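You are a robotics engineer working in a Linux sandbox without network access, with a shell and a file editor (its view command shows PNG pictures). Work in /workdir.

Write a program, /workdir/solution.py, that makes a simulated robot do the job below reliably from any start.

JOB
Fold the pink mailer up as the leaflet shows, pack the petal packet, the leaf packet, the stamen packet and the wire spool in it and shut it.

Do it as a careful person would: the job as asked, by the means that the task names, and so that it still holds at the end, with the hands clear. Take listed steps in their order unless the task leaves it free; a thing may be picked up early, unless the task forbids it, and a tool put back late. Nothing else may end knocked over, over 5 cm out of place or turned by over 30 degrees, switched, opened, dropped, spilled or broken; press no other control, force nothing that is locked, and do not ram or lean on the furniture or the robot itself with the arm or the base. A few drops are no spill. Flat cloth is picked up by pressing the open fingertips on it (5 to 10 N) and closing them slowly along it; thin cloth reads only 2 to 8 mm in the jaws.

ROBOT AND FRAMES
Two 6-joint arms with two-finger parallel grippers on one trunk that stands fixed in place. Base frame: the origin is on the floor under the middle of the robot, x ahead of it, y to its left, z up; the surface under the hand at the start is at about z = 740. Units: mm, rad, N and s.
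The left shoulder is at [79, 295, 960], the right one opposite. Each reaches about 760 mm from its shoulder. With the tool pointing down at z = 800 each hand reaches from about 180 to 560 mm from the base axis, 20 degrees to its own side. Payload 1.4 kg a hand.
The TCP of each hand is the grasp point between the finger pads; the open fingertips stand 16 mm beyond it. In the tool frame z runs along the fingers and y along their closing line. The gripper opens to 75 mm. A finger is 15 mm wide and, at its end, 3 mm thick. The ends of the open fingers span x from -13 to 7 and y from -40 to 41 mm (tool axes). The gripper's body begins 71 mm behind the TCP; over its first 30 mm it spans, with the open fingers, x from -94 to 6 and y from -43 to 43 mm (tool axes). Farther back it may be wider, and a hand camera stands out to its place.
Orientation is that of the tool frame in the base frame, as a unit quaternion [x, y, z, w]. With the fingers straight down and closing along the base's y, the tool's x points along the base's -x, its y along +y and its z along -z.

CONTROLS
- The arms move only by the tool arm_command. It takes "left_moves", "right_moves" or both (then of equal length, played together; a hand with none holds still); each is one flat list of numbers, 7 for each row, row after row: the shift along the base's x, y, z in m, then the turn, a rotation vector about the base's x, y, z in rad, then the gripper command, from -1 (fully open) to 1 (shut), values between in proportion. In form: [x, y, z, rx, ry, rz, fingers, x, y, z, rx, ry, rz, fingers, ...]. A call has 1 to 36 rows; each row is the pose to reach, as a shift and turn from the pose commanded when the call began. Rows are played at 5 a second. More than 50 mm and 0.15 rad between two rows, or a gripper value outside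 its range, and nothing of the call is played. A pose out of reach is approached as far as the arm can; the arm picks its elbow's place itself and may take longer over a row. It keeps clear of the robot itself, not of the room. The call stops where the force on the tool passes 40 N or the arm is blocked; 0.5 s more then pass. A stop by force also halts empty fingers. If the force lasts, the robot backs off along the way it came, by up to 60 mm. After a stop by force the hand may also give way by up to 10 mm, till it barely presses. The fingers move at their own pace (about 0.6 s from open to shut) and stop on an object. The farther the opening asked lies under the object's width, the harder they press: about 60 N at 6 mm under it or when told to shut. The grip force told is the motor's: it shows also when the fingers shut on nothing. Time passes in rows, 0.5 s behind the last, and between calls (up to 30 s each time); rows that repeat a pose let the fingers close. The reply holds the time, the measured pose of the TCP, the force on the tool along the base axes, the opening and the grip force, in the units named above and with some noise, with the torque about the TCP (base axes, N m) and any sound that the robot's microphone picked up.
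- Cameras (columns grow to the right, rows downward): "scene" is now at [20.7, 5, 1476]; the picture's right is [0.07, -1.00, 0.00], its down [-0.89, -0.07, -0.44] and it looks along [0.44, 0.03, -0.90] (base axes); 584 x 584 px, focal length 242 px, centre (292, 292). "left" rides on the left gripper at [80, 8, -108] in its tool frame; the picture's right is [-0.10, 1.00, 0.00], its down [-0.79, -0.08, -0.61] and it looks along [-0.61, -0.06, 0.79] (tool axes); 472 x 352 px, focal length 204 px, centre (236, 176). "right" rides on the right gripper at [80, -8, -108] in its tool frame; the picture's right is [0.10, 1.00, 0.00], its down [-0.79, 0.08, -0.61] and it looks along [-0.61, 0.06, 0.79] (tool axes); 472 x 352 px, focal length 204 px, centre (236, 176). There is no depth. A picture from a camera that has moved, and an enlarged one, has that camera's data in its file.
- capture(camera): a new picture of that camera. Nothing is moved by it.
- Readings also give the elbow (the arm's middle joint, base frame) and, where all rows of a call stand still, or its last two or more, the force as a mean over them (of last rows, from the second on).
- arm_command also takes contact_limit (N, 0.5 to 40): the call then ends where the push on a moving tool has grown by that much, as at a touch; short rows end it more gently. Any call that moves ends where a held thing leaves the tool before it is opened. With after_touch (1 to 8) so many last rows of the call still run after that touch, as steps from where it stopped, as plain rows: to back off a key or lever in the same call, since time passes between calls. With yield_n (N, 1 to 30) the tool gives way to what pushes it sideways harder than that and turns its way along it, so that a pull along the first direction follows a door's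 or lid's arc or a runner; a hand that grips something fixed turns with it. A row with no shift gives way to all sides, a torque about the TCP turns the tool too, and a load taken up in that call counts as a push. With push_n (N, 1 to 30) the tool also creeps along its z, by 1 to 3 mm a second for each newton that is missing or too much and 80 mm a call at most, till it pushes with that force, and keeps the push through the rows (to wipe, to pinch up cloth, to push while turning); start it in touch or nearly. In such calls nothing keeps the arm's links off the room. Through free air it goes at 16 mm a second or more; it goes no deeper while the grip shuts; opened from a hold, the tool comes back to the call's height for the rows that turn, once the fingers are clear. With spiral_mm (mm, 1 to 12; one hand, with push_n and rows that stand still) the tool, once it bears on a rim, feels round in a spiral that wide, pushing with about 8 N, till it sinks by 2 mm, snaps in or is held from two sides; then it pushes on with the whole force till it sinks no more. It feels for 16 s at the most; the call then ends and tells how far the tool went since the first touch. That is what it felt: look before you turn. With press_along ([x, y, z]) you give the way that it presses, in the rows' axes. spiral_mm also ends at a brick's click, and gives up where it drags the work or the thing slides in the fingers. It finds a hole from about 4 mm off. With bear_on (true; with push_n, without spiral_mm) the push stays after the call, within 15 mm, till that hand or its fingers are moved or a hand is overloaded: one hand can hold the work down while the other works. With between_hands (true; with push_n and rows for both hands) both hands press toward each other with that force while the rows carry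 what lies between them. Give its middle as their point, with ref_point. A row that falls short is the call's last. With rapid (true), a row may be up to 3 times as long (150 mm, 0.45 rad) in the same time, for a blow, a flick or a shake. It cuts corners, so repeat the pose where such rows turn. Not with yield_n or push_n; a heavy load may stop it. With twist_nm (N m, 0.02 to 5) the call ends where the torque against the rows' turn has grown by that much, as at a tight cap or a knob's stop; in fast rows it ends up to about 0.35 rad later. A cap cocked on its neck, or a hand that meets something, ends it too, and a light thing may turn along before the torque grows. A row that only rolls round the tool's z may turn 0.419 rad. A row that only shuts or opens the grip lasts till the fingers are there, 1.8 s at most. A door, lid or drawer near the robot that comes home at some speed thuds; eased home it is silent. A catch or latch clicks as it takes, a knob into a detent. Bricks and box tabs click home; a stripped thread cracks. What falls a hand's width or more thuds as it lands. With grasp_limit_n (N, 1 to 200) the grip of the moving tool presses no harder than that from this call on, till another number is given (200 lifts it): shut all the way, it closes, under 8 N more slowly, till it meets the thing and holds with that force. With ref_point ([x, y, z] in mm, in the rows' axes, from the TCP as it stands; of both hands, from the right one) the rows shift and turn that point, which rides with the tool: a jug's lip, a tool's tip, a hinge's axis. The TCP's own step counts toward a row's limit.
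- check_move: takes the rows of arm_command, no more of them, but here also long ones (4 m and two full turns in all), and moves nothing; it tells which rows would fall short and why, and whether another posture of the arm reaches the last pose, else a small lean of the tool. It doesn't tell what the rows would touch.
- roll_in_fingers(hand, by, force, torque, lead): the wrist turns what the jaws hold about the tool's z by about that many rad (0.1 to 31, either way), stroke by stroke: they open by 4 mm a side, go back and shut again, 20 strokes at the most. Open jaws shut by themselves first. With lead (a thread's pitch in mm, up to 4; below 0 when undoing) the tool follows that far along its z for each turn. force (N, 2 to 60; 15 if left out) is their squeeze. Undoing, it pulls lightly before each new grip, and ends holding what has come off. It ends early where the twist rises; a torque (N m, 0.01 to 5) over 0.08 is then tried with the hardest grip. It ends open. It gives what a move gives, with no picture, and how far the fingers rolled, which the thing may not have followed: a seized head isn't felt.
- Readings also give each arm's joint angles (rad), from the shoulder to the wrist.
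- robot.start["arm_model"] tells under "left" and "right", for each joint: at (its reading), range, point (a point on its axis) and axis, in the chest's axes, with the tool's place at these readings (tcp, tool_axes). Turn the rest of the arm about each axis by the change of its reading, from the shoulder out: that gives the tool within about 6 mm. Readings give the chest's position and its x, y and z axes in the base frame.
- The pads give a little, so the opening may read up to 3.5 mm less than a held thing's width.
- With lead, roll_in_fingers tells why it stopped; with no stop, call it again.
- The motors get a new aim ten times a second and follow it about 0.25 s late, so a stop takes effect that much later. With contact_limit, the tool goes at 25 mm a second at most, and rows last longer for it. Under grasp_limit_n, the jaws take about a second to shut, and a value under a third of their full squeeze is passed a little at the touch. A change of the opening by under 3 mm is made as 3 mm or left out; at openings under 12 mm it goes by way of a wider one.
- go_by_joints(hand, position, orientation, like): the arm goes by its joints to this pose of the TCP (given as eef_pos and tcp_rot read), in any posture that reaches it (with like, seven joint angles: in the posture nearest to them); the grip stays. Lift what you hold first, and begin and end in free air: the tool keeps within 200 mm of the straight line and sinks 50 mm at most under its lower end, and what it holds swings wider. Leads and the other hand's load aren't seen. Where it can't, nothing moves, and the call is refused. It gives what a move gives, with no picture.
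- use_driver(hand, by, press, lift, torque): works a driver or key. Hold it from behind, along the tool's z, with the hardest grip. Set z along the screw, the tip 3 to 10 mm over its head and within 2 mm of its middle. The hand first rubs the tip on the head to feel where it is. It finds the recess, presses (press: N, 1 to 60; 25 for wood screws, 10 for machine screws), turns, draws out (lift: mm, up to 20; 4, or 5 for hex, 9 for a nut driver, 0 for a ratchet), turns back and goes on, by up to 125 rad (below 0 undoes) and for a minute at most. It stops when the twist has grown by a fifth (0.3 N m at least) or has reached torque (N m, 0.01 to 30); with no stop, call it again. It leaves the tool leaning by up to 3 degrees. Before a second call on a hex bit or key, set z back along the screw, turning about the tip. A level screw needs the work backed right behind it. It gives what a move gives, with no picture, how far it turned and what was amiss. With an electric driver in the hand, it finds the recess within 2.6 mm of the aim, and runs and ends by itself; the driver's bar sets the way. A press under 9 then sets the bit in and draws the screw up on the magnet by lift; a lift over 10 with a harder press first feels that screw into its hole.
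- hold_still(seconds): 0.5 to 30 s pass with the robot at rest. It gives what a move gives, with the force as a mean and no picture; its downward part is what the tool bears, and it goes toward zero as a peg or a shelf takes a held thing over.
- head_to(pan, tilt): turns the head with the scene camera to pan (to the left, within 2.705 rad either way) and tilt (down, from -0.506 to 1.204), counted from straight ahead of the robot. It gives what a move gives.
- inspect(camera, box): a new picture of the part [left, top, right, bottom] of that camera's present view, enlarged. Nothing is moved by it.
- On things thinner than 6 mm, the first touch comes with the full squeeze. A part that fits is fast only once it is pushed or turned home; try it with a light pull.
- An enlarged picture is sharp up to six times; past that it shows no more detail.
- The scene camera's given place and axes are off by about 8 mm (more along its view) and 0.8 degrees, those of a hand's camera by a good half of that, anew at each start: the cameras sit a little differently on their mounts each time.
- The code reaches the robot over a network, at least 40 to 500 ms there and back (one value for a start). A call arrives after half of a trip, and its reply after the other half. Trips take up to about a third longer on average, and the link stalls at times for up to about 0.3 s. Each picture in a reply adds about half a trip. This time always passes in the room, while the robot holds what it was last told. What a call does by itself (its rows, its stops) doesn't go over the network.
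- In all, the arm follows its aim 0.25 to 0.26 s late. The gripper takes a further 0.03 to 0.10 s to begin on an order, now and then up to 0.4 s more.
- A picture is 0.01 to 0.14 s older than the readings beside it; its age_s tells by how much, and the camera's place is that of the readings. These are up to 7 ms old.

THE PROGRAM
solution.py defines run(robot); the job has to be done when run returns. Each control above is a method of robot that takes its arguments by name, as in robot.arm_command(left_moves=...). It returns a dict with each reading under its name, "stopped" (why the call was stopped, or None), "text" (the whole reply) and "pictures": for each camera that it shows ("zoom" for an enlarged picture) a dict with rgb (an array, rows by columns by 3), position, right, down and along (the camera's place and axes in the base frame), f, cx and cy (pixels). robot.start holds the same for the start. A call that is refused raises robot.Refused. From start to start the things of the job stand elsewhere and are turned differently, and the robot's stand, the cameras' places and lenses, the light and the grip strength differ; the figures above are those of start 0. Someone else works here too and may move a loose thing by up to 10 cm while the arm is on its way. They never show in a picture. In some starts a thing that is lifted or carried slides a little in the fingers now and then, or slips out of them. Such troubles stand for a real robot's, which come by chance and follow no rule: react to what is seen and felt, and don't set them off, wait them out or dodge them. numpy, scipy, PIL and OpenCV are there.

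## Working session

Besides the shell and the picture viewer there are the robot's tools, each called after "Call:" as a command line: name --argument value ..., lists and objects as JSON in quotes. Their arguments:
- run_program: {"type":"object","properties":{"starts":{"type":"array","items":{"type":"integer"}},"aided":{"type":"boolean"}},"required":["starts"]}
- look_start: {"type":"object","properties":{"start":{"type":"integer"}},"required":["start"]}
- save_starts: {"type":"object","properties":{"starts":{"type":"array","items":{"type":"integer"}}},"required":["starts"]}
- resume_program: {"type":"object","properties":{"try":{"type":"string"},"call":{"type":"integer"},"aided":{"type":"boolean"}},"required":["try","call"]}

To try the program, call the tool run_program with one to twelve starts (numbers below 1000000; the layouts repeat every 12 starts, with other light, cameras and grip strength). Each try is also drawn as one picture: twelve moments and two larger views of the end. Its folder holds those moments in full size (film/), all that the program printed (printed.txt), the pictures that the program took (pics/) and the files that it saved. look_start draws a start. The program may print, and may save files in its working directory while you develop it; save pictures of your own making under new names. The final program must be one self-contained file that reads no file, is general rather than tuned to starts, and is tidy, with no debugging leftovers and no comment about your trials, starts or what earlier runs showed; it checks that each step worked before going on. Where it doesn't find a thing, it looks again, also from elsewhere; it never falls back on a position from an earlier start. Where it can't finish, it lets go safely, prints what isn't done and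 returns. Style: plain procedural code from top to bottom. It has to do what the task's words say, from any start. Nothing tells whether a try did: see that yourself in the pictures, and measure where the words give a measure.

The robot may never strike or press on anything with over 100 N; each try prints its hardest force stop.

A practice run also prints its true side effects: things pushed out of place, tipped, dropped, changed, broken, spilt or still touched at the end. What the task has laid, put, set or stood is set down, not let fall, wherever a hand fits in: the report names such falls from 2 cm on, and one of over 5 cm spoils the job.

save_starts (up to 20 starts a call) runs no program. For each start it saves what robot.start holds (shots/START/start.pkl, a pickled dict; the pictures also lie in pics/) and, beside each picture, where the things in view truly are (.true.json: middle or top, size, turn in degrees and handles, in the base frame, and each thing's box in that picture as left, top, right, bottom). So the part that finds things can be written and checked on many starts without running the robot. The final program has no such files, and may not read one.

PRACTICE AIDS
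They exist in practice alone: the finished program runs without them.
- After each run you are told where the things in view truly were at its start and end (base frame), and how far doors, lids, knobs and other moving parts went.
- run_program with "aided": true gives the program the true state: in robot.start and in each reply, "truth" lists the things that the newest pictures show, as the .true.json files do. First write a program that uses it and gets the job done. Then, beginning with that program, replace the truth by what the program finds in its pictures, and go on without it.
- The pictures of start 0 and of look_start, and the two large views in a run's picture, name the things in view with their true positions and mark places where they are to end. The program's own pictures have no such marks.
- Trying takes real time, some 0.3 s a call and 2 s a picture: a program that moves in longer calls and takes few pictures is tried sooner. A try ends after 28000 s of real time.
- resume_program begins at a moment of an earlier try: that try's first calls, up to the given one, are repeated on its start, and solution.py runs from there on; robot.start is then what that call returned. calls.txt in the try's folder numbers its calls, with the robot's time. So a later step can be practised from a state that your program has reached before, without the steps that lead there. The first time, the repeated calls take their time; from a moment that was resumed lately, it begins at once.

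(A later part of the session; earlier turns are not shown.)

```bash
cd /workdir; cat src/p1_core.py
```

```text
"""Folds the pink mailer as its leaflet shows, packs the three packets and the spool in it and shuts it.

Lengths are in mm, forces in N and angles in degrees, but for the joints' angles, which are in rad.
A hand's pose is the point p between its fingertips and its tool axes R.
The mailer's frame lies on the table under the middle of its floor: X to the right, Y toward the lid, Z up.
"""
import cv2
import numpy as np
from scipy.ndimage import map_coordinates
from scipy.optimize import least_squares
from scipy.spatial.transform import Rotation

TABLE = 740.0
UP = np.array([0, 0, 1.0])
NONE = np.zeros(3)
LEFT, RIGHT = HANDS = ('left', 'right')
SIDE = {LEFT: 1, RIGHT: -1}
OTHER = {LEFT: RIGHT, RIGHT: LEFT}

world = {}   # the robot, its last reply and what is known of the cameras and the table
arms = {}    # for each hand: its arm's models and what it was last told
mailer = {}  # its place x, y, the bearing of its lid, and the angle of each panel's crease


class Setback(Exception):
    """A step did not go as planned."""


# ---------------------------------------------------------------- geometry

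def vec(*values):
    return np.array(values, float)


def norm(v):
    return np.linalg.norm(v, axis=-1)


def wrap(angle, period=360):
    return (angle + period / 2) % period - period / 2


def level(angle):
    """The level unit vector at this angle from x."""
    return vec(np.cos(np.radians(angle)), np.sin(np.radians(angle)), 0)


def turn(axis, angle):
    """The rotation by this angle about a unit axis."""
    K = np.array([[0, -axis[2], axis[1]], [axis[2], 0, -axis[0]], [-axis[1], axis[0], 0]])
    return np.eye(3) + np.sin(np.radians(angle)) * K + (1 - np.cos(np.radians(angle))) * K @ K


def to_rotvec(R):
    return Rotation.from_matrix(R).as_rotvec()


def from_rotvec(v):
    return Rotation.from_rotvec(v).as_matrix()


def tool(roll=0, toward=0, lean=0):
    """Tool axes of a hand that points down, is rolled about the vertical and then leans toward a bearing."""
    return turn(level(toward + 90), lean) @ turn(UP, roll) @ np.diag([-1., 1, -1])


# ---------------------------------------------------------------- the mailer's shape

def mirror(outline):
    return [(-X, Y) for X, Y in outline[::-1]]


def cut_blank():
    """For each panel: the panel it hangs on, a point of their crease, the way out across it, and its outline."""
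    panels = {}
    for name, parent, Y, way, half in (
            ('floor', None, 0, 0, [(98.3, -56.5), (98.3, 56.5)]),
            ('front', 'floor', -56.5, -1, [(0.1, -107.5), (7.4, -110.6), (10.5, -118), (94.8, -118), (94.8, -56.5)]),
            ('back', 'floor', 56.5, 1, [(94.8, 56.5), (94.8, 117.5), (86.8, 119.5)]),
            ('lid', 'back', 119.5, 1, [(86.8, 119.5), (86.8, 229.6)]),
            ('tuck', 'lid', 229.6, 1, [(81.8, 229.6), (81.8, 266.5), (79.2, 276), (72.2, 283.6), (62, 286.6)])):
        panels[name] = parent, vec(0, Y, 0), vec(0, way, 0), half + mirror(half)
    for h in HANDS:
        for name, parent, outline in (
                (' outer', 'floor', [(98.3, -57.8), (161.2, -57.8), (161.2, 57.8), (98.3, 57.8)]),
                (' top', h + ' outer', [(161.2, -53.8), (168, -53.8), (168, 53.8), (161.2, 53.8)]),
                (' inner', h + ' top', [(168, -53.8), (227.6, -50.4), (227.6, 50.4), (168, 53.8)]),
                (' front ear', 'front', [(94.8, -116.5), (122, -114.6), (146, -100.8), (146, -63), (142.5, -59.5),
                                         (94.8, -59.5)]),
                (' back ear', 'back', [(94.8, 59.5), (142.5, 59.5), (146, 63), (146, 101.3), (122, 115.6),
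                                       (94.8, 117.5)]),
                (' wing', 'lid', [(86.8, 122), (99, 124.6), (114.2, 134.7), (126.8, 149), (140.2, 168.5),
                                  (140.2, 203.7), (86.8, 222.6)])):
            out = vec(-SIDE[h], 0, 0)
            panels[h + name] = parent, out * outline[0][0], out, mirror(outline) if h == LEFT else outline
    return panels


PANELS = cut_blank()


def panel_poses(shape):
    """For each panel the rotation and shift that take a point of the flat blank into the base frame."""
    poses = {'floor': (turn(UP, shape['bearing'] - 90), vec(shape['x'], shape['y'], TABLE + 1.5))}
    for name, (parent, crease, out, _) in PANELS.items():
        if parent:
            R, t = poses[parent]
            folded = R @ turn((out[1], -out[0], 0), shape[name])
            poses[name] = folded, t + (R - folded) @ crease
    return poses


def on_panel(name, X, Y, angles=()):
    """A point of a panel and the normal of its inner face, with some creases at other angles than they are now."""
    R, t = panel_poses({**mailer, **dict(angles)})[name]
    return t + R @ vec(X, Y, 0), R[:, 2]


def along(X, Y, Z=0):
    """A vector of the mailer's frame in the base frame."""
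    return turn(UP, mailer['bearing'] - 90) @ vec(X, Y, Z)


def at(X, Y, Z=0):
    """A point of the mailer's frame in the base frame."""
    return vec(mailer['x'], mailer['y'], TABLE) + along(X, Y, Z)


def local(p):
    """A point of the base frame in the mailer's frame."""
    return (p - at(0, 0)) @ turn(UP, mailer['bearing'] - 90)


def aim(roll=0, toward=0, lean=0, h=LEFT):
    """tool() counted from the lid's bearing; mirrored if h is the right hand."""
    return tool(mailer['bearing'] + SIDE[h] * roll, mailer['bearing'] + SIDE[h] * toward, lean)


# ---------------------------------------------------------------- the arms

TIP = vec(0, 0, 16)                                    # the point between the fingertips, from the TCP
JOINTS = [0, 1, 3, 4, 5, 6]
STIFFNESS = vec(80, 80, 80, 10, 10, 10)                # of the motors, N m / rad
FLEX = 0.125 / STIFFNESS                               # of the links behind them, rad / N m
STICTION = vec(5.5, 20, 14.5, 12, 12, 11.5) / 1000     # how far a joint stays behind its aim
BIAS = vec(0, -2, -2, 0, 0, 0) / 1000
BACKLASH = 0.0017
WEIGHTS = vec(1.4, 1.0, 0.45, 0.4, 0.75) * 9.81
HULL = np.array([(x, y, z) for x, half, z in ((10, 56, -78), (-94, 56, -78), (98, 21, -108), (98, 21, -142))
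                 for y in (-half, half)], float)       # corners of the gripper's body and of its camera


def arm_model(given):
    limits = np.array(given['range'])[JOINTS] + [0.06, -0.06]
    limits[2, 0] = 0.3
    axes = np.array(given['axis'])[JOINTS]
    return dict(zero=np.array(given['at'])[JOINTS], limits=limits, axes=axes / norm(axes)[:, None],
                points=np.array(given['point'])[JOINTS] + 960 * UP, tcp=np.array(given['tcp']) + 960 * UP,
                R=Rotation.from_matrix(np.array(given['tool_axes']).T).as_matrix())


def corrected(model, errors):
    """The model of the arm as it is. errors: six joint offsets, the camera's mount (6) and the arm's foot (6)."""
    R, foot = from_rotvec(errors[15:]), model['points'][0]
    return dict(model, zero=model['zero'] - errors[:6], axes=model['axes'] @ R.T, R=R @ model['R'],
                points=(model['points'] - foot) @ R.T + foot + errors[12:15],
                tcp=R @ (model['tcp'] - foot) + foot + errors[12:15])


def chain(model, q):
    """The hand's pose at these joint angles, and each joint's axis and a point on it."""
    R, t, axes, points = np.eye(3), NONE, [], []
    for axis, point, angle in zip(model['axes'], model['points'], np.degrees(q - model['zero'])):
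        axes.append(R @ axis)
        points.append(R @ point + t)
        R = R @ turn(axis, angle)
        t = points[-1] - R @ point
    return R @ (model['tcp'] + model['R'] @ TIP) + t, R @ model['R'], np.array(axes), np.array(points)


def pose(model, q):
    return chain(model, q)[:2]


def torques(model, q, force, point):
    """Joint torques of a force at a point of the hand, and those of the arm's own weight."""
    p, R, axes, points = chain(model, q)
    pushing = np.cross(axes, p + R @ point - points) @ force
    centres = np.vstack([(points[1:-1] + points[2:]) / 2, points[5] + 45 * R[:, 2]])
    levers = np.array([WEIGHTS[max(j - 1, 0):] @ (centres[max(j - 1, 0):] - points[j]) for j in range(6)])
    return pushing / 1000, np.cross(levers, axes)[:, 2] / 1000


def joints_for(model, p, R, q):
    """Joint angles near q for a pose, and by how many mm and degrees they miss it. The lean gives way first."""
    low, high = model['limits'].T
    for _ in range(60):
        now, axes_now, axes, points = chain(model, q)
        miss = np.r_[p - now, 40 * to_rotvec(R @ axes_now.T)]
        J, free = np.vstack([np.cross(axes, now - points).T, 40 * axes.T]), np.ones(6, bool)
        for _ in range(3):
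            step = np.linalg.solve((J * free).T @ (J * free) + (2 + miss @ miss / 20) * np.eye(6), (J * free).T @ miss)
            stuck = ((q <= low) & (step < 0)) | ((q >= high) & (step > 0))
            if not stuck.any():
                break
            free &= ~stuck
        if abs(step).max() < 2e-5:
            break
        q = np.clip(q + step * min(1, 0.2 / abs(step).max()), low, high)
    return q, norm(miss[:3]), np.degrees(norm(miss[3:]) / 40)


def posture(h, p, R):
    """joints_for() in the arm's usual posture, from wherever the arm is now."""
    model, tries = arms[h]['true'], []
    for roll in (0, -1.5, 1.5):
        tries.append(joints_for(model, p, R, vec(model['zero'][0], 0.3, 1.6, 1.0, 1.57, roll)))
        if sum(tries[-1][1:]) < 0.2:
            break
    return min(tries, key=lambda found: sum(found[1:]))


def within_reach(h, p, R, floor=25):
    """Whether the hand can take this pose at ease, its body clear of the table and of the robot's own plate."""
    if (p + HULL @ R.T)[:, 2].min() < TABLE + floor:
        return False
    q, off, askew = posture(h, p, R)
    p, R = pose(arms[h]['read'], q)
    from_plate = norm(np.maximum(abs(p + HULL @ R.T) - (160, 450, 850), 0)).min()
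    return off + askew < 0.5 and from_plate > 26 and abs(q[:, None] - arms[h]['true']['limits']).min() > 0.08


def motor_angles(h):
    return np.array(world['reply'][h + '_joint angles'])[JOINTS]


def link_angles(h):
    """The links' angles: those read at the motors, with flex and backlash."""
    arm, q = arms[h], motor_angles(h)
    pushing, weight = torques(arm['read'], q, arm['F'], arm['at'])
    return q + FLEX * (weight - pushing) - BACKLASH * arm['way']


def where(h):
    return pose(arms[h]['true'], link_angles(h))


def opening(h):
    return world['reply'][h + '_opening']


def take_stock(h):
    """Count the arm's next moves from where it is."""
    arm, R = arms[h], Rotation.from_quat(world['reply'][h + '_tcp_rot']).as_matrix()
    arm.update(told=(world['reply'][h + '_eef_pos'] + R @ TIP, R), motors=motor_angles(h), way=np.zeros(6), F=NONE,
               at=NONE, g=opening(h))
    arm.update(q=link_angles(h), p=where(h)[0], R=where(h)[1])


def lay_rows(h, way_points, speed):
    """Rows along way points. A way point may give: a place p, a shift `by` from it, tool axes R, the opening g,
    a force F that the hand is to exert at its point `at`, a speed v (mm a row) or a number of rows n, and `swing`
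    to turn the hand as its joints have it. What it leaves out stays as it was."""
    model, last, rows = arms[h]['true'], arms[h], []
    for point in way_points:
        goal = {key: point.get(key, last[key]) for key in ('p', 'R', 'g', 'F', 'at')}
        goal['p'] = goal['p'] + point.get('by', NONE)
        q, pace = last['q'], point.get('v', speed)
        twist = to_rotvec(goal['R'] @ last['R'].T)
        swing = posture(h, goal['p'], goal['R'])[0] - q if point.get('swing') else np.zeros(6)
        length, angle = norm(goal['p'] - last['p']), max(norm(twist), abs(swing).max())
        n = point.get('n') or int(np.ceil(max(1, length / pace, angle / min(0.13, pace * 0.008))))
        parts = list(np.arange(1, n + 1) / n)
        if point is way_points[-1] and 'n' not in point and length + 200 * angle > 8 * n:
            parts[-1:] = 1 - vec(0.4, 0.12, 0) / n
        for t in parts:
            p, R = last['p'] + (goal['p'] - last['p']) * t, from_rotvec(twist * t) @ last['R']
            if point.get('swing') and t < 1:
                q = last['q'] + swing * t
                R = pose(model, q)[1]
            q, off, _ = joints_for(model, p, R, q)
            if off > 25:
                raise Setback(f'the {h} hand does not reach')
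            rows.append(dict(goal, q=q, p=p, R=R, F=last['F'] + (goal['F'] - last['F']) * t))
        last = rows[-1]
    return rows


def allow_for_softness(h, rows):
    """Give each row the motor angles that bring the soft, sticking arm to its pose with its force."""
    model, last = arms[h]['read'], arms[h]
    for row in rows:
        row['way'] = np.clip(last['way'] + (row['q'] - last['q']) / 0.0015, -1, 1)
        pushing, weight = torques(model, row['q'], row['F'], row['at'])
        motors = row['q'] + pushing / STIFFNESS + FLEX * (pushing - weight) + row['way'] * (STICTION + BACKLASH) + BIAS
        row['motors'] = np.clip(motors, model['limits'][:, 0] - 0.05, model['limits'][:, 1] + 0.05)
        row['told'] = pose(model, row['motors'])
        last = row


def change(old, new):
    """Shift (m) and turn of the TCP between two poses."""
    return np.r_[(new[0] - old[0] - (new[1] - old[1]) @ TIP) / 1000, to_rotvec(new[1] @ old[1].T)]


def move(ways, speed=30, **options):
    """Take the hands, together, along their way points; ways holds one or a list of them for each hand that moves."""
    rows = {h: lay_rows(h, way if isinstance(way, list) else [way], speed) for h, way in ways.items()}
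    count = max(map(len, rows.values()))
    for h in rows:
        rows[h] += [dict(rows[h][-1]) for _ in range(count - len(rows[h]))]
        allow_for_softness(h, rows[h])
    steps, last = [], arms
    for i in range(count):
        step = {h: rows[h][i] for h in rows}
        changes = np.array([change(last[h]['told'], step[h]['told']) for h in rows])
        parts = int(np.ceil(max(norm(changes[:, :3]).max() / 0.044, norm(changes[:, 3:]).max() / 0.135)))
        for j in range(1, parts):
            between = {h: last[h]['motors'] + (step[h]['motors'] - last[h]['motors']) * j / parts for h in rows}
            steps.append({h: dict(step[h], motors=q, told=pose(arms[h]['read'], q)) for h, q in between.items()})
        steps.append(step)
        last = step
    for i in range(0, len(steps), 36):
        play(steps[i:i + 36], options)


def play(steps, options):
    moves = {h + '_moves': [float(x) for step in steps
                            for x in (*change(arms[h]['told'], step[h]['told']), 1 - 2 * min(step[h]['g'], 75) / 75)]
             for h in steps[0]}
    reply = world['reply'] = world['robot'].arm_command(**moves, **options)
    world['clicks'] += (reply.get('heard') or '').count('click')
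    for h, row in steps[-1].items():
        arms[h].update(row)
    if reply['stopped'] or 'short' in reply['text'] or 'reach' in reply['text']:
        for h in steps[0]:
            take_stock(h)
        raise Setback(reply['stopped'] or 'a move fell short')


def aim_anew(h):
    """After a stop the arm's aim is only roughly known: give it one."""
    reply = world['reply']
    place = dict(position=list(reply[h + '_eef_pos']), orientation=list(reply[h + '_tcp_rot']))
    take_stock(h)
    world['reply'] = world['robot'].go_by_joints(hand=h, like=list(reply[h + '_joint angles']), **place)


def wait(seconds):
    world['reply'] = world['robot'].hold_still(seconds=seconds)


def stand_by(*hands):
    """Bring hands to where they hide nothing on the table."""
    move({h: dict(p=vec(210, SIDE[h] * 470, 930), R=tool(), F=NONE, swing=True) for h in hands or HANDS}, speed=42)
```

```bash
cd /workdir; cat src/p3_steps.py
```

```text
# ---------------------------------------------------------------- way points on the card

def beside(h, out, Y, Z=0):
    """A point of the mailer's frame, this far out toward a hand's side."""
    return at(-SIDE[h] * out, Y, Z)


def behind(name, X, Y, gap, angles):
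    """The point this far behind the middle of a panel's card, and the way in which a push there folds it."""
    p, normal = on_panel(name, X, Y, angles)
    return p - gap * normal, normal


def finger(p, R, g, toward=-UP):
    """The way point that brings one fingertip of the open hand to p: the one that lies farther toward a direction."""
    offset = np.sign(R[:, 1] @ toward) * g / 2
    return dict(p=p - offset * R[:, 1], R=R, g=g, at=vec(0, offset, 0))


def riding(h, name, X, Y, slant, angles=()):
    """The way point of a hand that has a panel between its jaws. It comes from its own side, and by `slant` from
    the panel's far end."""
    R, t = panel_poses({**mailer, **dict(angles)})[name]
    z, y = level(slant) * (SIDE[h], -1, 0), -SIDE[h] * UP
    return dict(p=t + R @ vec(-SIDE[h] * X, Y, 0), R=R @ np.column_stack([np.cross(y, z), y, z]), at=NONE, v=14)


def bulge(R, normal):
    """How far the last 22 mm of the shut fingers stand out from their tip in a direction."""
    x, y, z = normal @ R
    return max(abs(y) * (3 + back / 7) + max(6 * x, -(5 + 0.86 * back) * x) - back * z for back in (0, 22))


def spring(angle, length, rest=0):
    """The moment (N mm) with which a crease of this length resists, when it is folded beyond where it rests."""
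    return length * np.radians(np.clip(angle - rest, 0, 17 + 0.37 * max(angle - 17, 0)))


def drawn_back(point, distance, **more):
    """A way point on the way to another one, this far back along the fingers."""
    return dict(point, by=-distance * point['R'][:, 2], **more)


def take_panel(ways, grip, distance, g):
    """Bring open jaws round panels, along the fingers, and shut them."""
    move({h: [drawn_back(way, distance, g=g, swing=True, v=40), dict(way, v=20)] for h, way in ways.items()})
    move({h: dict(g=0, n=7) for h in ways}, grasp_limit_n=grip)


def leave(h, g, distance):
    """Way points that open the jaws and draw the hand back along its fingers."""
    return [dict(F=NONE, n=2), dict(g=g, n=3), dict(by=-distance * arms[h]['R'][:, 2], v=20)]


def expect(angles):
    """Note where creases should rest now; from here on, pictures are searched for them."""
    mailer.update(angles)
    world['creased'] |= set(angles)


# ---------------------------------------------------------------- moving the mailer

def slide_blank(x, y, bearing):
    """Press two fingertips on the flat blank and draw it toward a place."""
    missing = wrap(bearing - mailer['bearing'])
    start, end = at(0, 45), vec(x - 20 * (abs(missing) > 30), y, TABLE) + 45 * level(bearing)
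    angle = np.clip(1.3 * missing + 4 * np.sign(missing), -70, 70) * (start[0] - end[0] < 60)
    spots = {h: at(0, 15, 3) + 112 * SIDE[h] * level(90 - angle / 2) for h in HANDS}
    move({h: [dict(p=spots[h] + 60 * UP, R=tool(-65 * SIDE[h], 135 * SIDE[h], 22), g=0, at=NONE, swing=True, v=40),
              dict(p=spots[h] + 8 * UP)] for h in HANDS})
    paths = {h: [start + (end - start) * t + turn(UP, angle * t) @ (spots[h] - start) for t in np.linspace(0, 1, 9)]
             for h in HANDS}
    n = int(max(norm(path[1] - path[0]) for path in paths.values()) / 12) + 1
    move({h: [dict(p=path[0], n=2), dict(F=-3.5 * UP, n=2)]
          + [dict(p=b, F=-3.5 * UP + 1.6 * (b - a) / (norm(b - a) + 0.1), n=n) for a, b in zip(path, path[1:])]
          + [dict(n=1)] for h, path in paths.items()})
    move({h: [dict(F=NONE, n=2), dict(by=50 * UP, v=20)] for h in HANDS})
    mailer['bearing'] += 0.7 * angle
    mailer['x'], mailer['y'], _ = end - along(0, 45)


def on_front(k, angle=88, lift=0):
    """The way point of the hand that has the front wall between its jaws."""
    X, Y, *stance = arms[k]['hold']
    return dict(p=on_panel('front', X, Y, {'front': angle})[0] + lift * UP, at=NONE, F=NONE,
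                R=turn(along(1, 0), 90 - angle) @ aim(*stance))


def take_front(k, X=None):
    """Grip the front wall: with a hand that leans out to its side, or with an upright one at X."""
    Y = -89 if world['packed'] else -80.5
    arms[k]['hold'] = (-38 * SIDE[k], Y, -90 * SIDE[k], 90 * SIDE[k], 35) if X is None else (X, Y, 90)
    take_panel({k: on_front(k, min(90, mailer['front'] + 4))}, grip=40, distance=80, g=60)
    if not 0.3 < opening(k) < 8:
        raise Setback('the front wall is not between the jaws')
    arms[k]['hold'] = (local(where(k)[0])[0], *arms[k]['hold'][1:])


def carry(k, x, y, bearing):
    """Take the mailer to a place by its front wall, and hold it down there."""
    move({k: dict(on_front(k, lift=5), n=2)})
    mailer.update(x=x, y=y, bearing=bearing, front=88)
    move({k: [dict(on_front(k, lift=5), v=14), dict(on_front(k), n=2), dict(F=-8 * UP, n=2)]})
    p, R = where(k)
    across = R[:, 1] * np.sign(R[:, 1] @ along(0, 1))
    mailer['bearing'] = np.degrees(np.arctan2(across[1], across[0]))
    mailer['x'], mailer['y'], _ = at(0, 0) + p - on_front(k)['p']


def work_place(step):
    """Where the mailer is to lie for a step, with all of it on the table: x, y and the lid's bearing."""
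    x, margin, y, bearing = {'front': (390, 135, 40, -60), 'back': (388, 85, 48, -42), 'sides': (400, 115, 0, 0)}[step]
    return max(x, world['edge'] + margin), y, bearing


def lies_at(x, y, bearing):
    return np.hypot(mailer['x'] - x, mailer['y'] - y) < 18 and abs(wrap(mailer['bearing'] - bearing)) < 6


# ---------------------------------------------------------------- front and back wall

def pin_floor(k):
    p = at(0, 26, 3)
    move({k: [dict(p=p + 60 * UP, R=aim(90, -30, 25), g=0, at=NONE, swing=True), dict(p=p + 3 * UP, v=20)]},
         grasp_limit_n=200)
    move({k: [dict(p=p - 2 * UP, n=2), dict(F=-3 * UP, n=2), dict(F=-16 * UP, n=4)]})


def get_under_front():
    """The right hand grips the front wall's edge against a fingertip on the floor, and rolls it up a little;
    a left finger slips under it."""
    def rolled(angle, g):
        R = turn(along(-1, 0), angle - 2.3) @ aim(90)
        return dict(finger(at(80, -50, 3), R, g, along(0, 1)), n=1)

    flat, start = aim(90, 180, 68), rolled(0, 75)
    move({RIGHT: [drawn_back(start, 70, swing=True, n=0), drawn_back(start, 4, v=20, n=0)],
          LEFT: [dict(finger(at(-80, -135, 60), flat, 75), swing=True), dict(finger(at(-80, -130, 8), flat, 75), v=20)]})
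    move({RIGHT: [dict(start, at=NONE, n=2), dict(F=-15 * UP, n=3), dict(n=1), dict(rolled(0, 70), at=NONE, g=0, n=6)]},
         grasp_limit_n=10)
    if not 58 < opening(RIGHT) < 73:
        raise Setback("the front wall's edge is not in the jaws")
    move({RIGHT: [dict(rolled(angle, opening(RIGHT)), g=0) for angle in (7, 14, 20)],
          LEFT: [dict(n=4), dict(finger(at(-80, -100, 8), flat, 75), n=2), dict(by=3 * UP, n=1)]})
    move({RIGHT: [dict(by=along(0, -7, 2), g=75, F=NONE, n=4), dict(by=along(0, 15, 50))]})


def fold_front():
    """Raise the front wall with a flat finger, and bend it well over so that it stays upright."""
    def pushing(angles, g, rest):
        for angle in angles:
            p, normal = behind('front', -60, -104.5, 3 if g else 4, {'front': angle})
            R = aim(90, 180, 68 if g else np.clip(180 - angle, 48, 55))
            yield dict(finger(p, R, g), F=normal * spring(angle, 205, rest) / 48, v=12)

    rest, ready = mailer['front'], dict(p=at(-60, -125, 25), R=aim(90, 180, 55), g=0)
    expect({'front': 86})
    if rest < 35:
        get_under_front()
        pin_floor(RIGHT)
        move({LEFT: [*pushing((25, 35, 50, 65, 80, 95), 75, 0)]})
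        move({LEFT: [*pushing((80, 65, 50), 75, 50), finger(ready['p'], aim(90, 180, 68), 75), ready]})
    else:
        pin_floor(RIGHT)
        move({LEFT: [dict(ready, by=60 * UP, swing=True), ready]})
    move({LEFT: [*pushing((45, 65, 80, 100, 110, 120, 130, 138, 145), 0, max(rest, 50))]})
    wait(6)
    move({LEFT: [*pushing((130, 115, 100, 85, 70), 0, 85), dict(by=along(0, -30, 70))],
          RIGHT: [dict(n=10), dict(F=NONE, n=2), dict(by=90 * UP)]})


def raise_back():
    """Lift the mailer by its front wall, lay its lid on a finger, and raise the back wall with that finger."""
    def pushing(angles, rest):
        for angle in angles:
            lever = np.interp(angle, (10, 80), (105, 80))
            p, normal = behind('back', 74, 56.5 + lever, 3, {'back': angle})
            yield dict(finger(p, turn(along(1, 0), 0.6 * max(0, angle - 25)) @ aim(0, -90, 68), 75), v=12,
                       F=normal * (spring(angle, 205, rest) + 24 * level(angle)[0]) / lever)

    take_front(LEFT, -15)
    move({LEFT: dict(on_front(LEFT, 90, 110), v=15)})
    mailer.update(zip(('x', 'y', 'bearing'), work_place('back')))
    move({LEFT: dict(on_front(LEFT, 90, 110), v=12)})
    path = [finger(at(*p), aim(0, -90, 68), 75) for p in ((165, 168, 70), (158, 165, 6), (112, 165, 6), (76, 160, 8))]
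    move({RIGHT: [dict(path[0], swing=True), dict(path[1], v=20)]})
    move({RIGHT: path[2:]}, speed=10)
    move({LEFT: dict(on_front(LEFT, 90), v=15)})
    inner = finger(at(-15, -28, 8), aim(90, 0, 1), 56, along(0, 1))
    move({LEFT: [dict(g=56, n=4), dict(inner, v=8), dict(by=-5 * UP, n=2), dict(F=-16 * UP, n=4)]})
    expect({'back': 48, 'lid': 9, 'left wing': 0, 'right wing': 10})
    move({RIGHT: [*pushing((20, 35, 50, 65, 80, 97), 0)]})
    wait(2)
    move({RIGHT: [*pushing((80, 65, 50), 55), dict(by=along(85, 0), F=NONE)]})
    move({LEFT: leave(LEFT, 56, 85)})


def fold_back():
    """Pin the left side of the blank and bend the back wall well over, so that it stays upright."""
    def pushing(angles, rest):
        for angle in angles:
            p, normal = behind('back', 5, 148.5, 5, {'back': angle})
            yield dict(p=p, R=aim(45, -45, np.interp(angle, (60, 85, 110, 140), (72, 64, 50, 35))), g=0, v=14,
                       F=normal * (spring(angle, 205, rest) + 24 * level(angle)[0]) / 77)

    rest = mailer['back']
    start = dict(next(pushing([min(rest, 60) - 6], 180)), F=NONE)
    move({RIGHT: [dict(p=at(165, 160, 60), R=aim(30, -60, 66), g=0, at=NONE, swing=True),
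                  dict(p=at(25, 185, 55), R=start['R']), start],
          LEFT: [dict(p=at(-198, -10, 55), R=aim(), g=52, at=NONE, swing=True), dict(p=at(-198, -10, 8), v=20),
                 dict(by=-6 * UP, n=2), dict(F=-20 * UP, n=4)]}, grasp_limit_n=200)
    expect({'back': 86})
    move({RIGHT: [*pushing((55, 70, 85, 100, 110, 120, 130, 138, 146), rest)]})
    wait(6)
    move({RIGHT: [*pushing((135, 120, 105, 90, 75), 88), dict(by=along(60, 50, 10), F=NONE)]})
    move({LEFT: [dict(F=NONE, n=2), dict(by=along(-10, 0, 80))]})


def bring(step):
    take_front(LEFT, -15)
    carry(LEFT, *work_place(step))
    move({LEFT: leave(LEFT, 56, 85)})


# ---------------------------------------------------------------- ears and side walls

def fold_ear(h, name):
    """Push an ear in, well past square, with the shut fingers."""
    def pushing(angles, rest, gap=0):
        for angle in angles:
            stance = (75, 90, 40) if front else [np.interp(angle, (20, 135), ends)
                                                 for ends in ((15, 5), (100, 172), (50, 45))]
            R, (p, normal) = aim(*stance, h=h), on_panel(name, -133 * SIDE[h], -86 if front else 86, {name: angle})
            yield dict(p=p - normal * (1.5 + gap + bulge(R, normal)), R=R, g=0, at=NONE, v=12,
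                       F=normal * spring(angle, 57, rest) / 38)

    front, rest, out = 'front' in name, mailer[name], -SIDE[h]
    start = next(pushing([-8], 0, 10 if front else 20))
    move({h: [dict(start, by=along(60 * out, 0, 50), swing=True, v=40), dict(start, by=along(30 * out, 0, 5)),
              dict(start, v=20)]}, grasp_limit_n=200)
    expect({name: 88})
    move({h: [*pushing((0, 25, 50, 70, 90, 110, 128, 138, 145), rest)]})
    wait(4)
    move({h: [*pushing((130, 110, 90, 70), 92), dict(by=along(50 * out, -10, 30), F=NONE)]})


def fold_ears(h):
    k = OTHER[h]
    take_front(k)
    carry(k, *work_place('sides'))
    for name in open_ears(h):
        fold_ear(h, name)
    move({k: leave(k, 56, 85)})


def open_ears(h):
    return [name for name in (h + ' front ear', h + ' back ear') if mailer[name] < 65]


def right_lid(h):
    """Grip a wing, pull the back wall upright by it, and bend it and the lid back, out of the side wall's way."""
    def gripping(back, lid, wing):
        return riding(h, name, 110, 183, 35, {'back': back, 'lid': lid, name: wing})

    k, name, x = OTHER[h], h + ' wing', work_place('sides')[0]
    take_front(k)
    carry(k, x - 10, 0, 20 * SIDE[h])
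    take_panel({h: gripping(mailer['back'], mailer['lid'], mailer[name])}, grip=12, distance=70, g=70)
    move({h: [gripping(90, -5, 0), dict(gripping(93, -16, -27), F=along(0, -1)), dict(n=10)]})
    expect({'back': 86, 'lid': -6, name: -10})
    move({h: dict(gripping(88, -8, -12), F=NONE)})
    move({h: leave(h, 50, 75)})
    carry(k, x, 0, 0)
    move({k: leave(k, 56, 85)})


def side_angles(h, outer, top, inner):
    return {h + ' outer': outer, h + ' top': top, h + ' inner': inner}


def raise_side(h):
    """Tilt the mailer, lay its side on a finger, and raise the outer wall with that finger."""
    def pushing(angles, rest):
        for angle in angles:
            p, normal = behind(h + ' inner', -195 * SIDE[h], -8, 3, side_angles(h, min(angle, 90), max(angle - 90, 0), 0))
            yield dict(finger(p, flat, 75), F=normal * spring(angle, 115, rest) / 97, v=12)

    k = OTHER[h]
    take_front(k)
    carry(k, *work_place('sides'))
    flat, down = aim(0, 90, 68, h), dict(p=arms[k]['p'], R=arms[k]['R'], n=5)
    tilt, edge = turn(along(0, SIDE[h]), 7.5), beside(k, 98, 0)
    move({h: [dict(finger(beside(h, 250, -8, 70), flat, 75), swing=True),
              dict(finger(beside(h, 245, -8, 8), flat, 75), v=20)],
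          k: [dict(F=NONE, n=2), dict(p=edge + tilt @ (down['p'] - edge), R=tilt @ down['R'], n=5)]})
    move({h: dict(finger(beside(h, 195, -8, 10), flat, 75), v=12)})
    move({k: [down, dict(F=-12 * UP, n=3)]})
    expect(side_angles(h, 48, 0, 0))
    move({h: [*pushing((20, 35, 50, 65, 80, 90, 110), 0)]})
    wait(2)
    move({h: [*pushing((80, 60), 50), dict(by=along(-60 * SIDE[h], 0), F=NONE)]})
    move({k: leave(k, 56, 85)})


def fold_side(h):
    """Fold the inner wall over the ears and down, pinch the two walls together and press their tabs home."""
    def pushing(outer, top, inner, g, lean, force):
        p, normal = behind(h + ' inner', -207 * SIDE[h], -8, 4, side_angles(h, outer, top, inner))
        R = turn(along(0, -SIDE[h]), lean) @ aim(0, 180, 35, h)
        return dict(finger(p, R, g, along(SIDE[h], 0)), F=normal * force, v=10)

    k = OTHER[h]
    take_front(k)
    carry(k, *work_place('sides'))
    start = pushing(38, 0, 0, 52, 38, 0)
    move({h: [dict(start, by=along(-45 * SIDE[h], 0, 10), swing=True, v=30), dict(start, v=15)],
          k: dict(F=-12 * UP, n=3)}, grasp_limit_n=200)
    expect(side_angles(h, 90, 81, 99))
    world['clicks'] = world['tabs'][h] = 0
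    move({h: [pushing(*stage) for stage in ((55, 0, 0, 52, 32, 0.3), (72, 0, 0, 52, 22, 0.6), (90, 0, 0, 52, 12, 1),
                                            (90, 25, 15, 52, 5, 2), (90, 45, 30, 52, 0, 2), (90, 60, 45, 52, 0, 2))]})
    move({h: [pushing(90, top, inner, g, 0, 2) for top, inner, g in ((75, 50, 52), (80, 60, 44), (80, 75, 34), (80, 86, 26))]})
    move({h: [dict(p=beside(h, 95, -8, 30), g=18, F=NONE, at=NONE, n=2), dict(by=4 * UP, g=0, n=3), dict(n=8)]},
         grasp_limit_n=40)
    move({h: [dict(g=15, n=2), dict(g=0, n=7), dict(by=-8 * UP, F=-16 * UP, n=8), dict(n=3)]}, grasp_limit_n=9)
    move({h: leave(h, 40, 70)})
    move({k: leave(k, 56, 85)})
    stand_by(k)
    press_side(h)


def press_side(h):
    """Press on the top of a side wall till its tabs click."""
    move({h: [dict(p=beside(h, 93, -20, 95), R=aim(-90, 90, 10, h), g=16, at=NONE, swing=True),
              dict(p=beside(h, 93, -20, 70), v=15)]}, grasp_limit_n=200)
    move({h: [dict(by=-5 * UP, n=2), dict(F=-10 * UP, n=3), dict(F=-28 * UP, n=8), dict(n=2)]})
    move({h: [dict(F=NONE, n=3), dict(by=50 * UP, v=20)]})
    world['tabs'][h], world['clicks'] = world['tabs'][h] + world['clicks'], 0


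# ---------------------------------------------------------------- the lid

def fold_tuck():
    """Grip the tuck flap from the side and bend it well over."""
    def gripping(lid, tuck, force=0):
        return dict(riding(LEFT, 'tuck', 62, 260, 40, {'lid': lid, 'tuck': tuck}), F=along(0, force))

    take_front(RIGHT)
    carry(RIGHT, 410, -15, -10)
    start = gripping(mailer['lid'], mailer['tuck'])
    move({LEFT: [dict(start, by=along(-55, 0), g=60, swing=True, v=40), dict(start, v=20)]})
    move({LEFT: dict(g=0, n=6)}, grasp_limit_n=40)
    expect({'tuck': 66, 'lid': -6})
    move({LEFT: [gripping(*stage) for stage in ((8, 20), (10, 45), (0, 70, 1), (-14, 93, 2), (-28, 116, 2.8))]})
    wait(5)
    move({LEFT: [gripping(-10, 90, 1), gripping(2, 66)]})
    move({LEFT: leave(LEFT, 40, 60)})
    carry(RIGHT, 420, 0, 0)
    move({RIGHT: leave(RIGHT, 56, 85)})


def fold_wings():
    """Grip both wings, fold them in and lead them into the box; then lower the lid on by its edge."""
    def gripping(h, wing, lid, x, slant=32, force=0):
        angles = {h + ' wing': wing, 'lid': lid, 'x': x}
        return dict(riding(h, h + ' wing', 125, 174, slant, angles), F=-force * UP)

    def let_go(h):
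        return [dict(g=22, F=NONE, n=3), dict(by=-40 * arms[h]['R'][:, 2], v=15), dict(by=along(-60 * SIDE[h], 0, 30))]

    def over_edge(lid, height=0, force=0):
        return dict(p=on_panel('lid', 20, 229.6, {'lid': lid})[0] + (height - 1) * UP, R=aim(70, -125, 35), g=18,
                    F=-force * UP, v=12)

    x = mailer['x']
    take_panel({h: gripping(h, mailer[h + ' wing'], mailer['lid'], x) for h in HANDS}, grip=25, distance=50, g=50)
    expect({'lid': 45, 'left wing': 88, 'right wing': 88})
    mailer.update(x=535, y=0, bearing=0)
    for stages in (((15, 0, x), (35, 0, 450), (55, 0, 480), (75, 2, 515), (92, 7, 535)),
                   ((92, 17, 535, 32, 0.5), (92, 27, 535, 33, 1))):
        move({h: [dict(gripping(h, *stage), n=4) for stage in stages] for h in HANDS})
    move({LEFT: dict(F=-2.5 * UP, n=3), RIGHT: let_go(RIGHT)})
    move({RIGHT: [dict(over_edge(26, 40), by=along(60, 0), swing=True, v=30), over_edge(26, 30), over_edge(26, 3),
                  over_edge(30, 0, 2)]})
    move({LEFT: let_go(LEFT)})
    move({RIGHT: [over_edge(lid, 0, 3) for lid in (38, 47, 57)]})
    wait(5)
    move({RIGHT: [dict(by=30 * UP, F=NONE, v=5), dict(by=along(40, 0, 50))]})


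def shut_lid():
    """Pin the box, push the tuck flap in behind the front wall with one finger and press the lid down with the other."""
    def on_tuck(lid, tuck, gap=0, g=36, steep=55):
        p, normal = on_panel('tuck', 0, 263, {'lid': lid, 'tuck': tuck})
        moment = 164 * np.clip(np.radians(tuck - rest + 22), 0, 0.58 + 0.004 * tuck) * (tuck > rest)
        down, back, _ = level(min(tuck + lid - 90, steep))
        return dict(finger(p - normal * (gap + 3 + 3 * max(0, -normal[2] - 0.6)), R, g), n=3,
                    F=moment / 34 * along(0, back, -down))

    def on_lid(lid, g, force):
        p, normal = behind('lid', 0, 209, 2.5, {'lid': lid})
        return dict(finger(p, R, g, UP), F=normal * force, n=3)

    lid, rest, R = mailer['lid'], mailer['tuck'], aim(90, 180, 48)
    R = turn(R[:, 1] * np.sign(R[2, 1]), 15) @ R
    move({LEFT: [dict(p=at(-150, 0, 85), R=aim(90, 90, 35), g=56, at=NONE, swing=True), dict(p=at(-105, 0, 76), v=20),
                 dict(p=at(-91.5, 0, 74), n=3), dict(by=-5 * UP, n=2), dict(F=-5 * UP, n=2), dict(F=-22 * UP, n=4)],
          RIGHT: [dict(on_tuck(lid, rest, 50), swing=True, n=0), dict(on_tuck(lid, rest, 8), v=20, n=0)]},
         grasp_limit_n=200)
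    expect({'lid': 90, 'tuck': 90})
    move({RIGHT: [on_tuck(*stage) for stage in ((lid, rest), (lid + 1, 80), (lid + 2, 92), (46, 104), (47, 116))]})
    move({RIGHT: [on_tuck(*stage, 0, 33, 50) for stage in ((54, 116), (61, 114), (68, 112))]})
    move({RIGHT: [on_lid(*stage) for stage in ((70, 45, 2.5), (74, 60, 3), (82, 60, 3), (90, 60, 3.5), (92, 60, 7))]})
    move({LEFT: [dict(F=NONE, n=3), dict(by=along(-30, 0, 40))]})
    wait(5)
    move({RIGHT: [dict(F=NONE, n=3), dict(by=along(0, -10, 15), v=5), dict(by=along(30, -10, 70))]})
```

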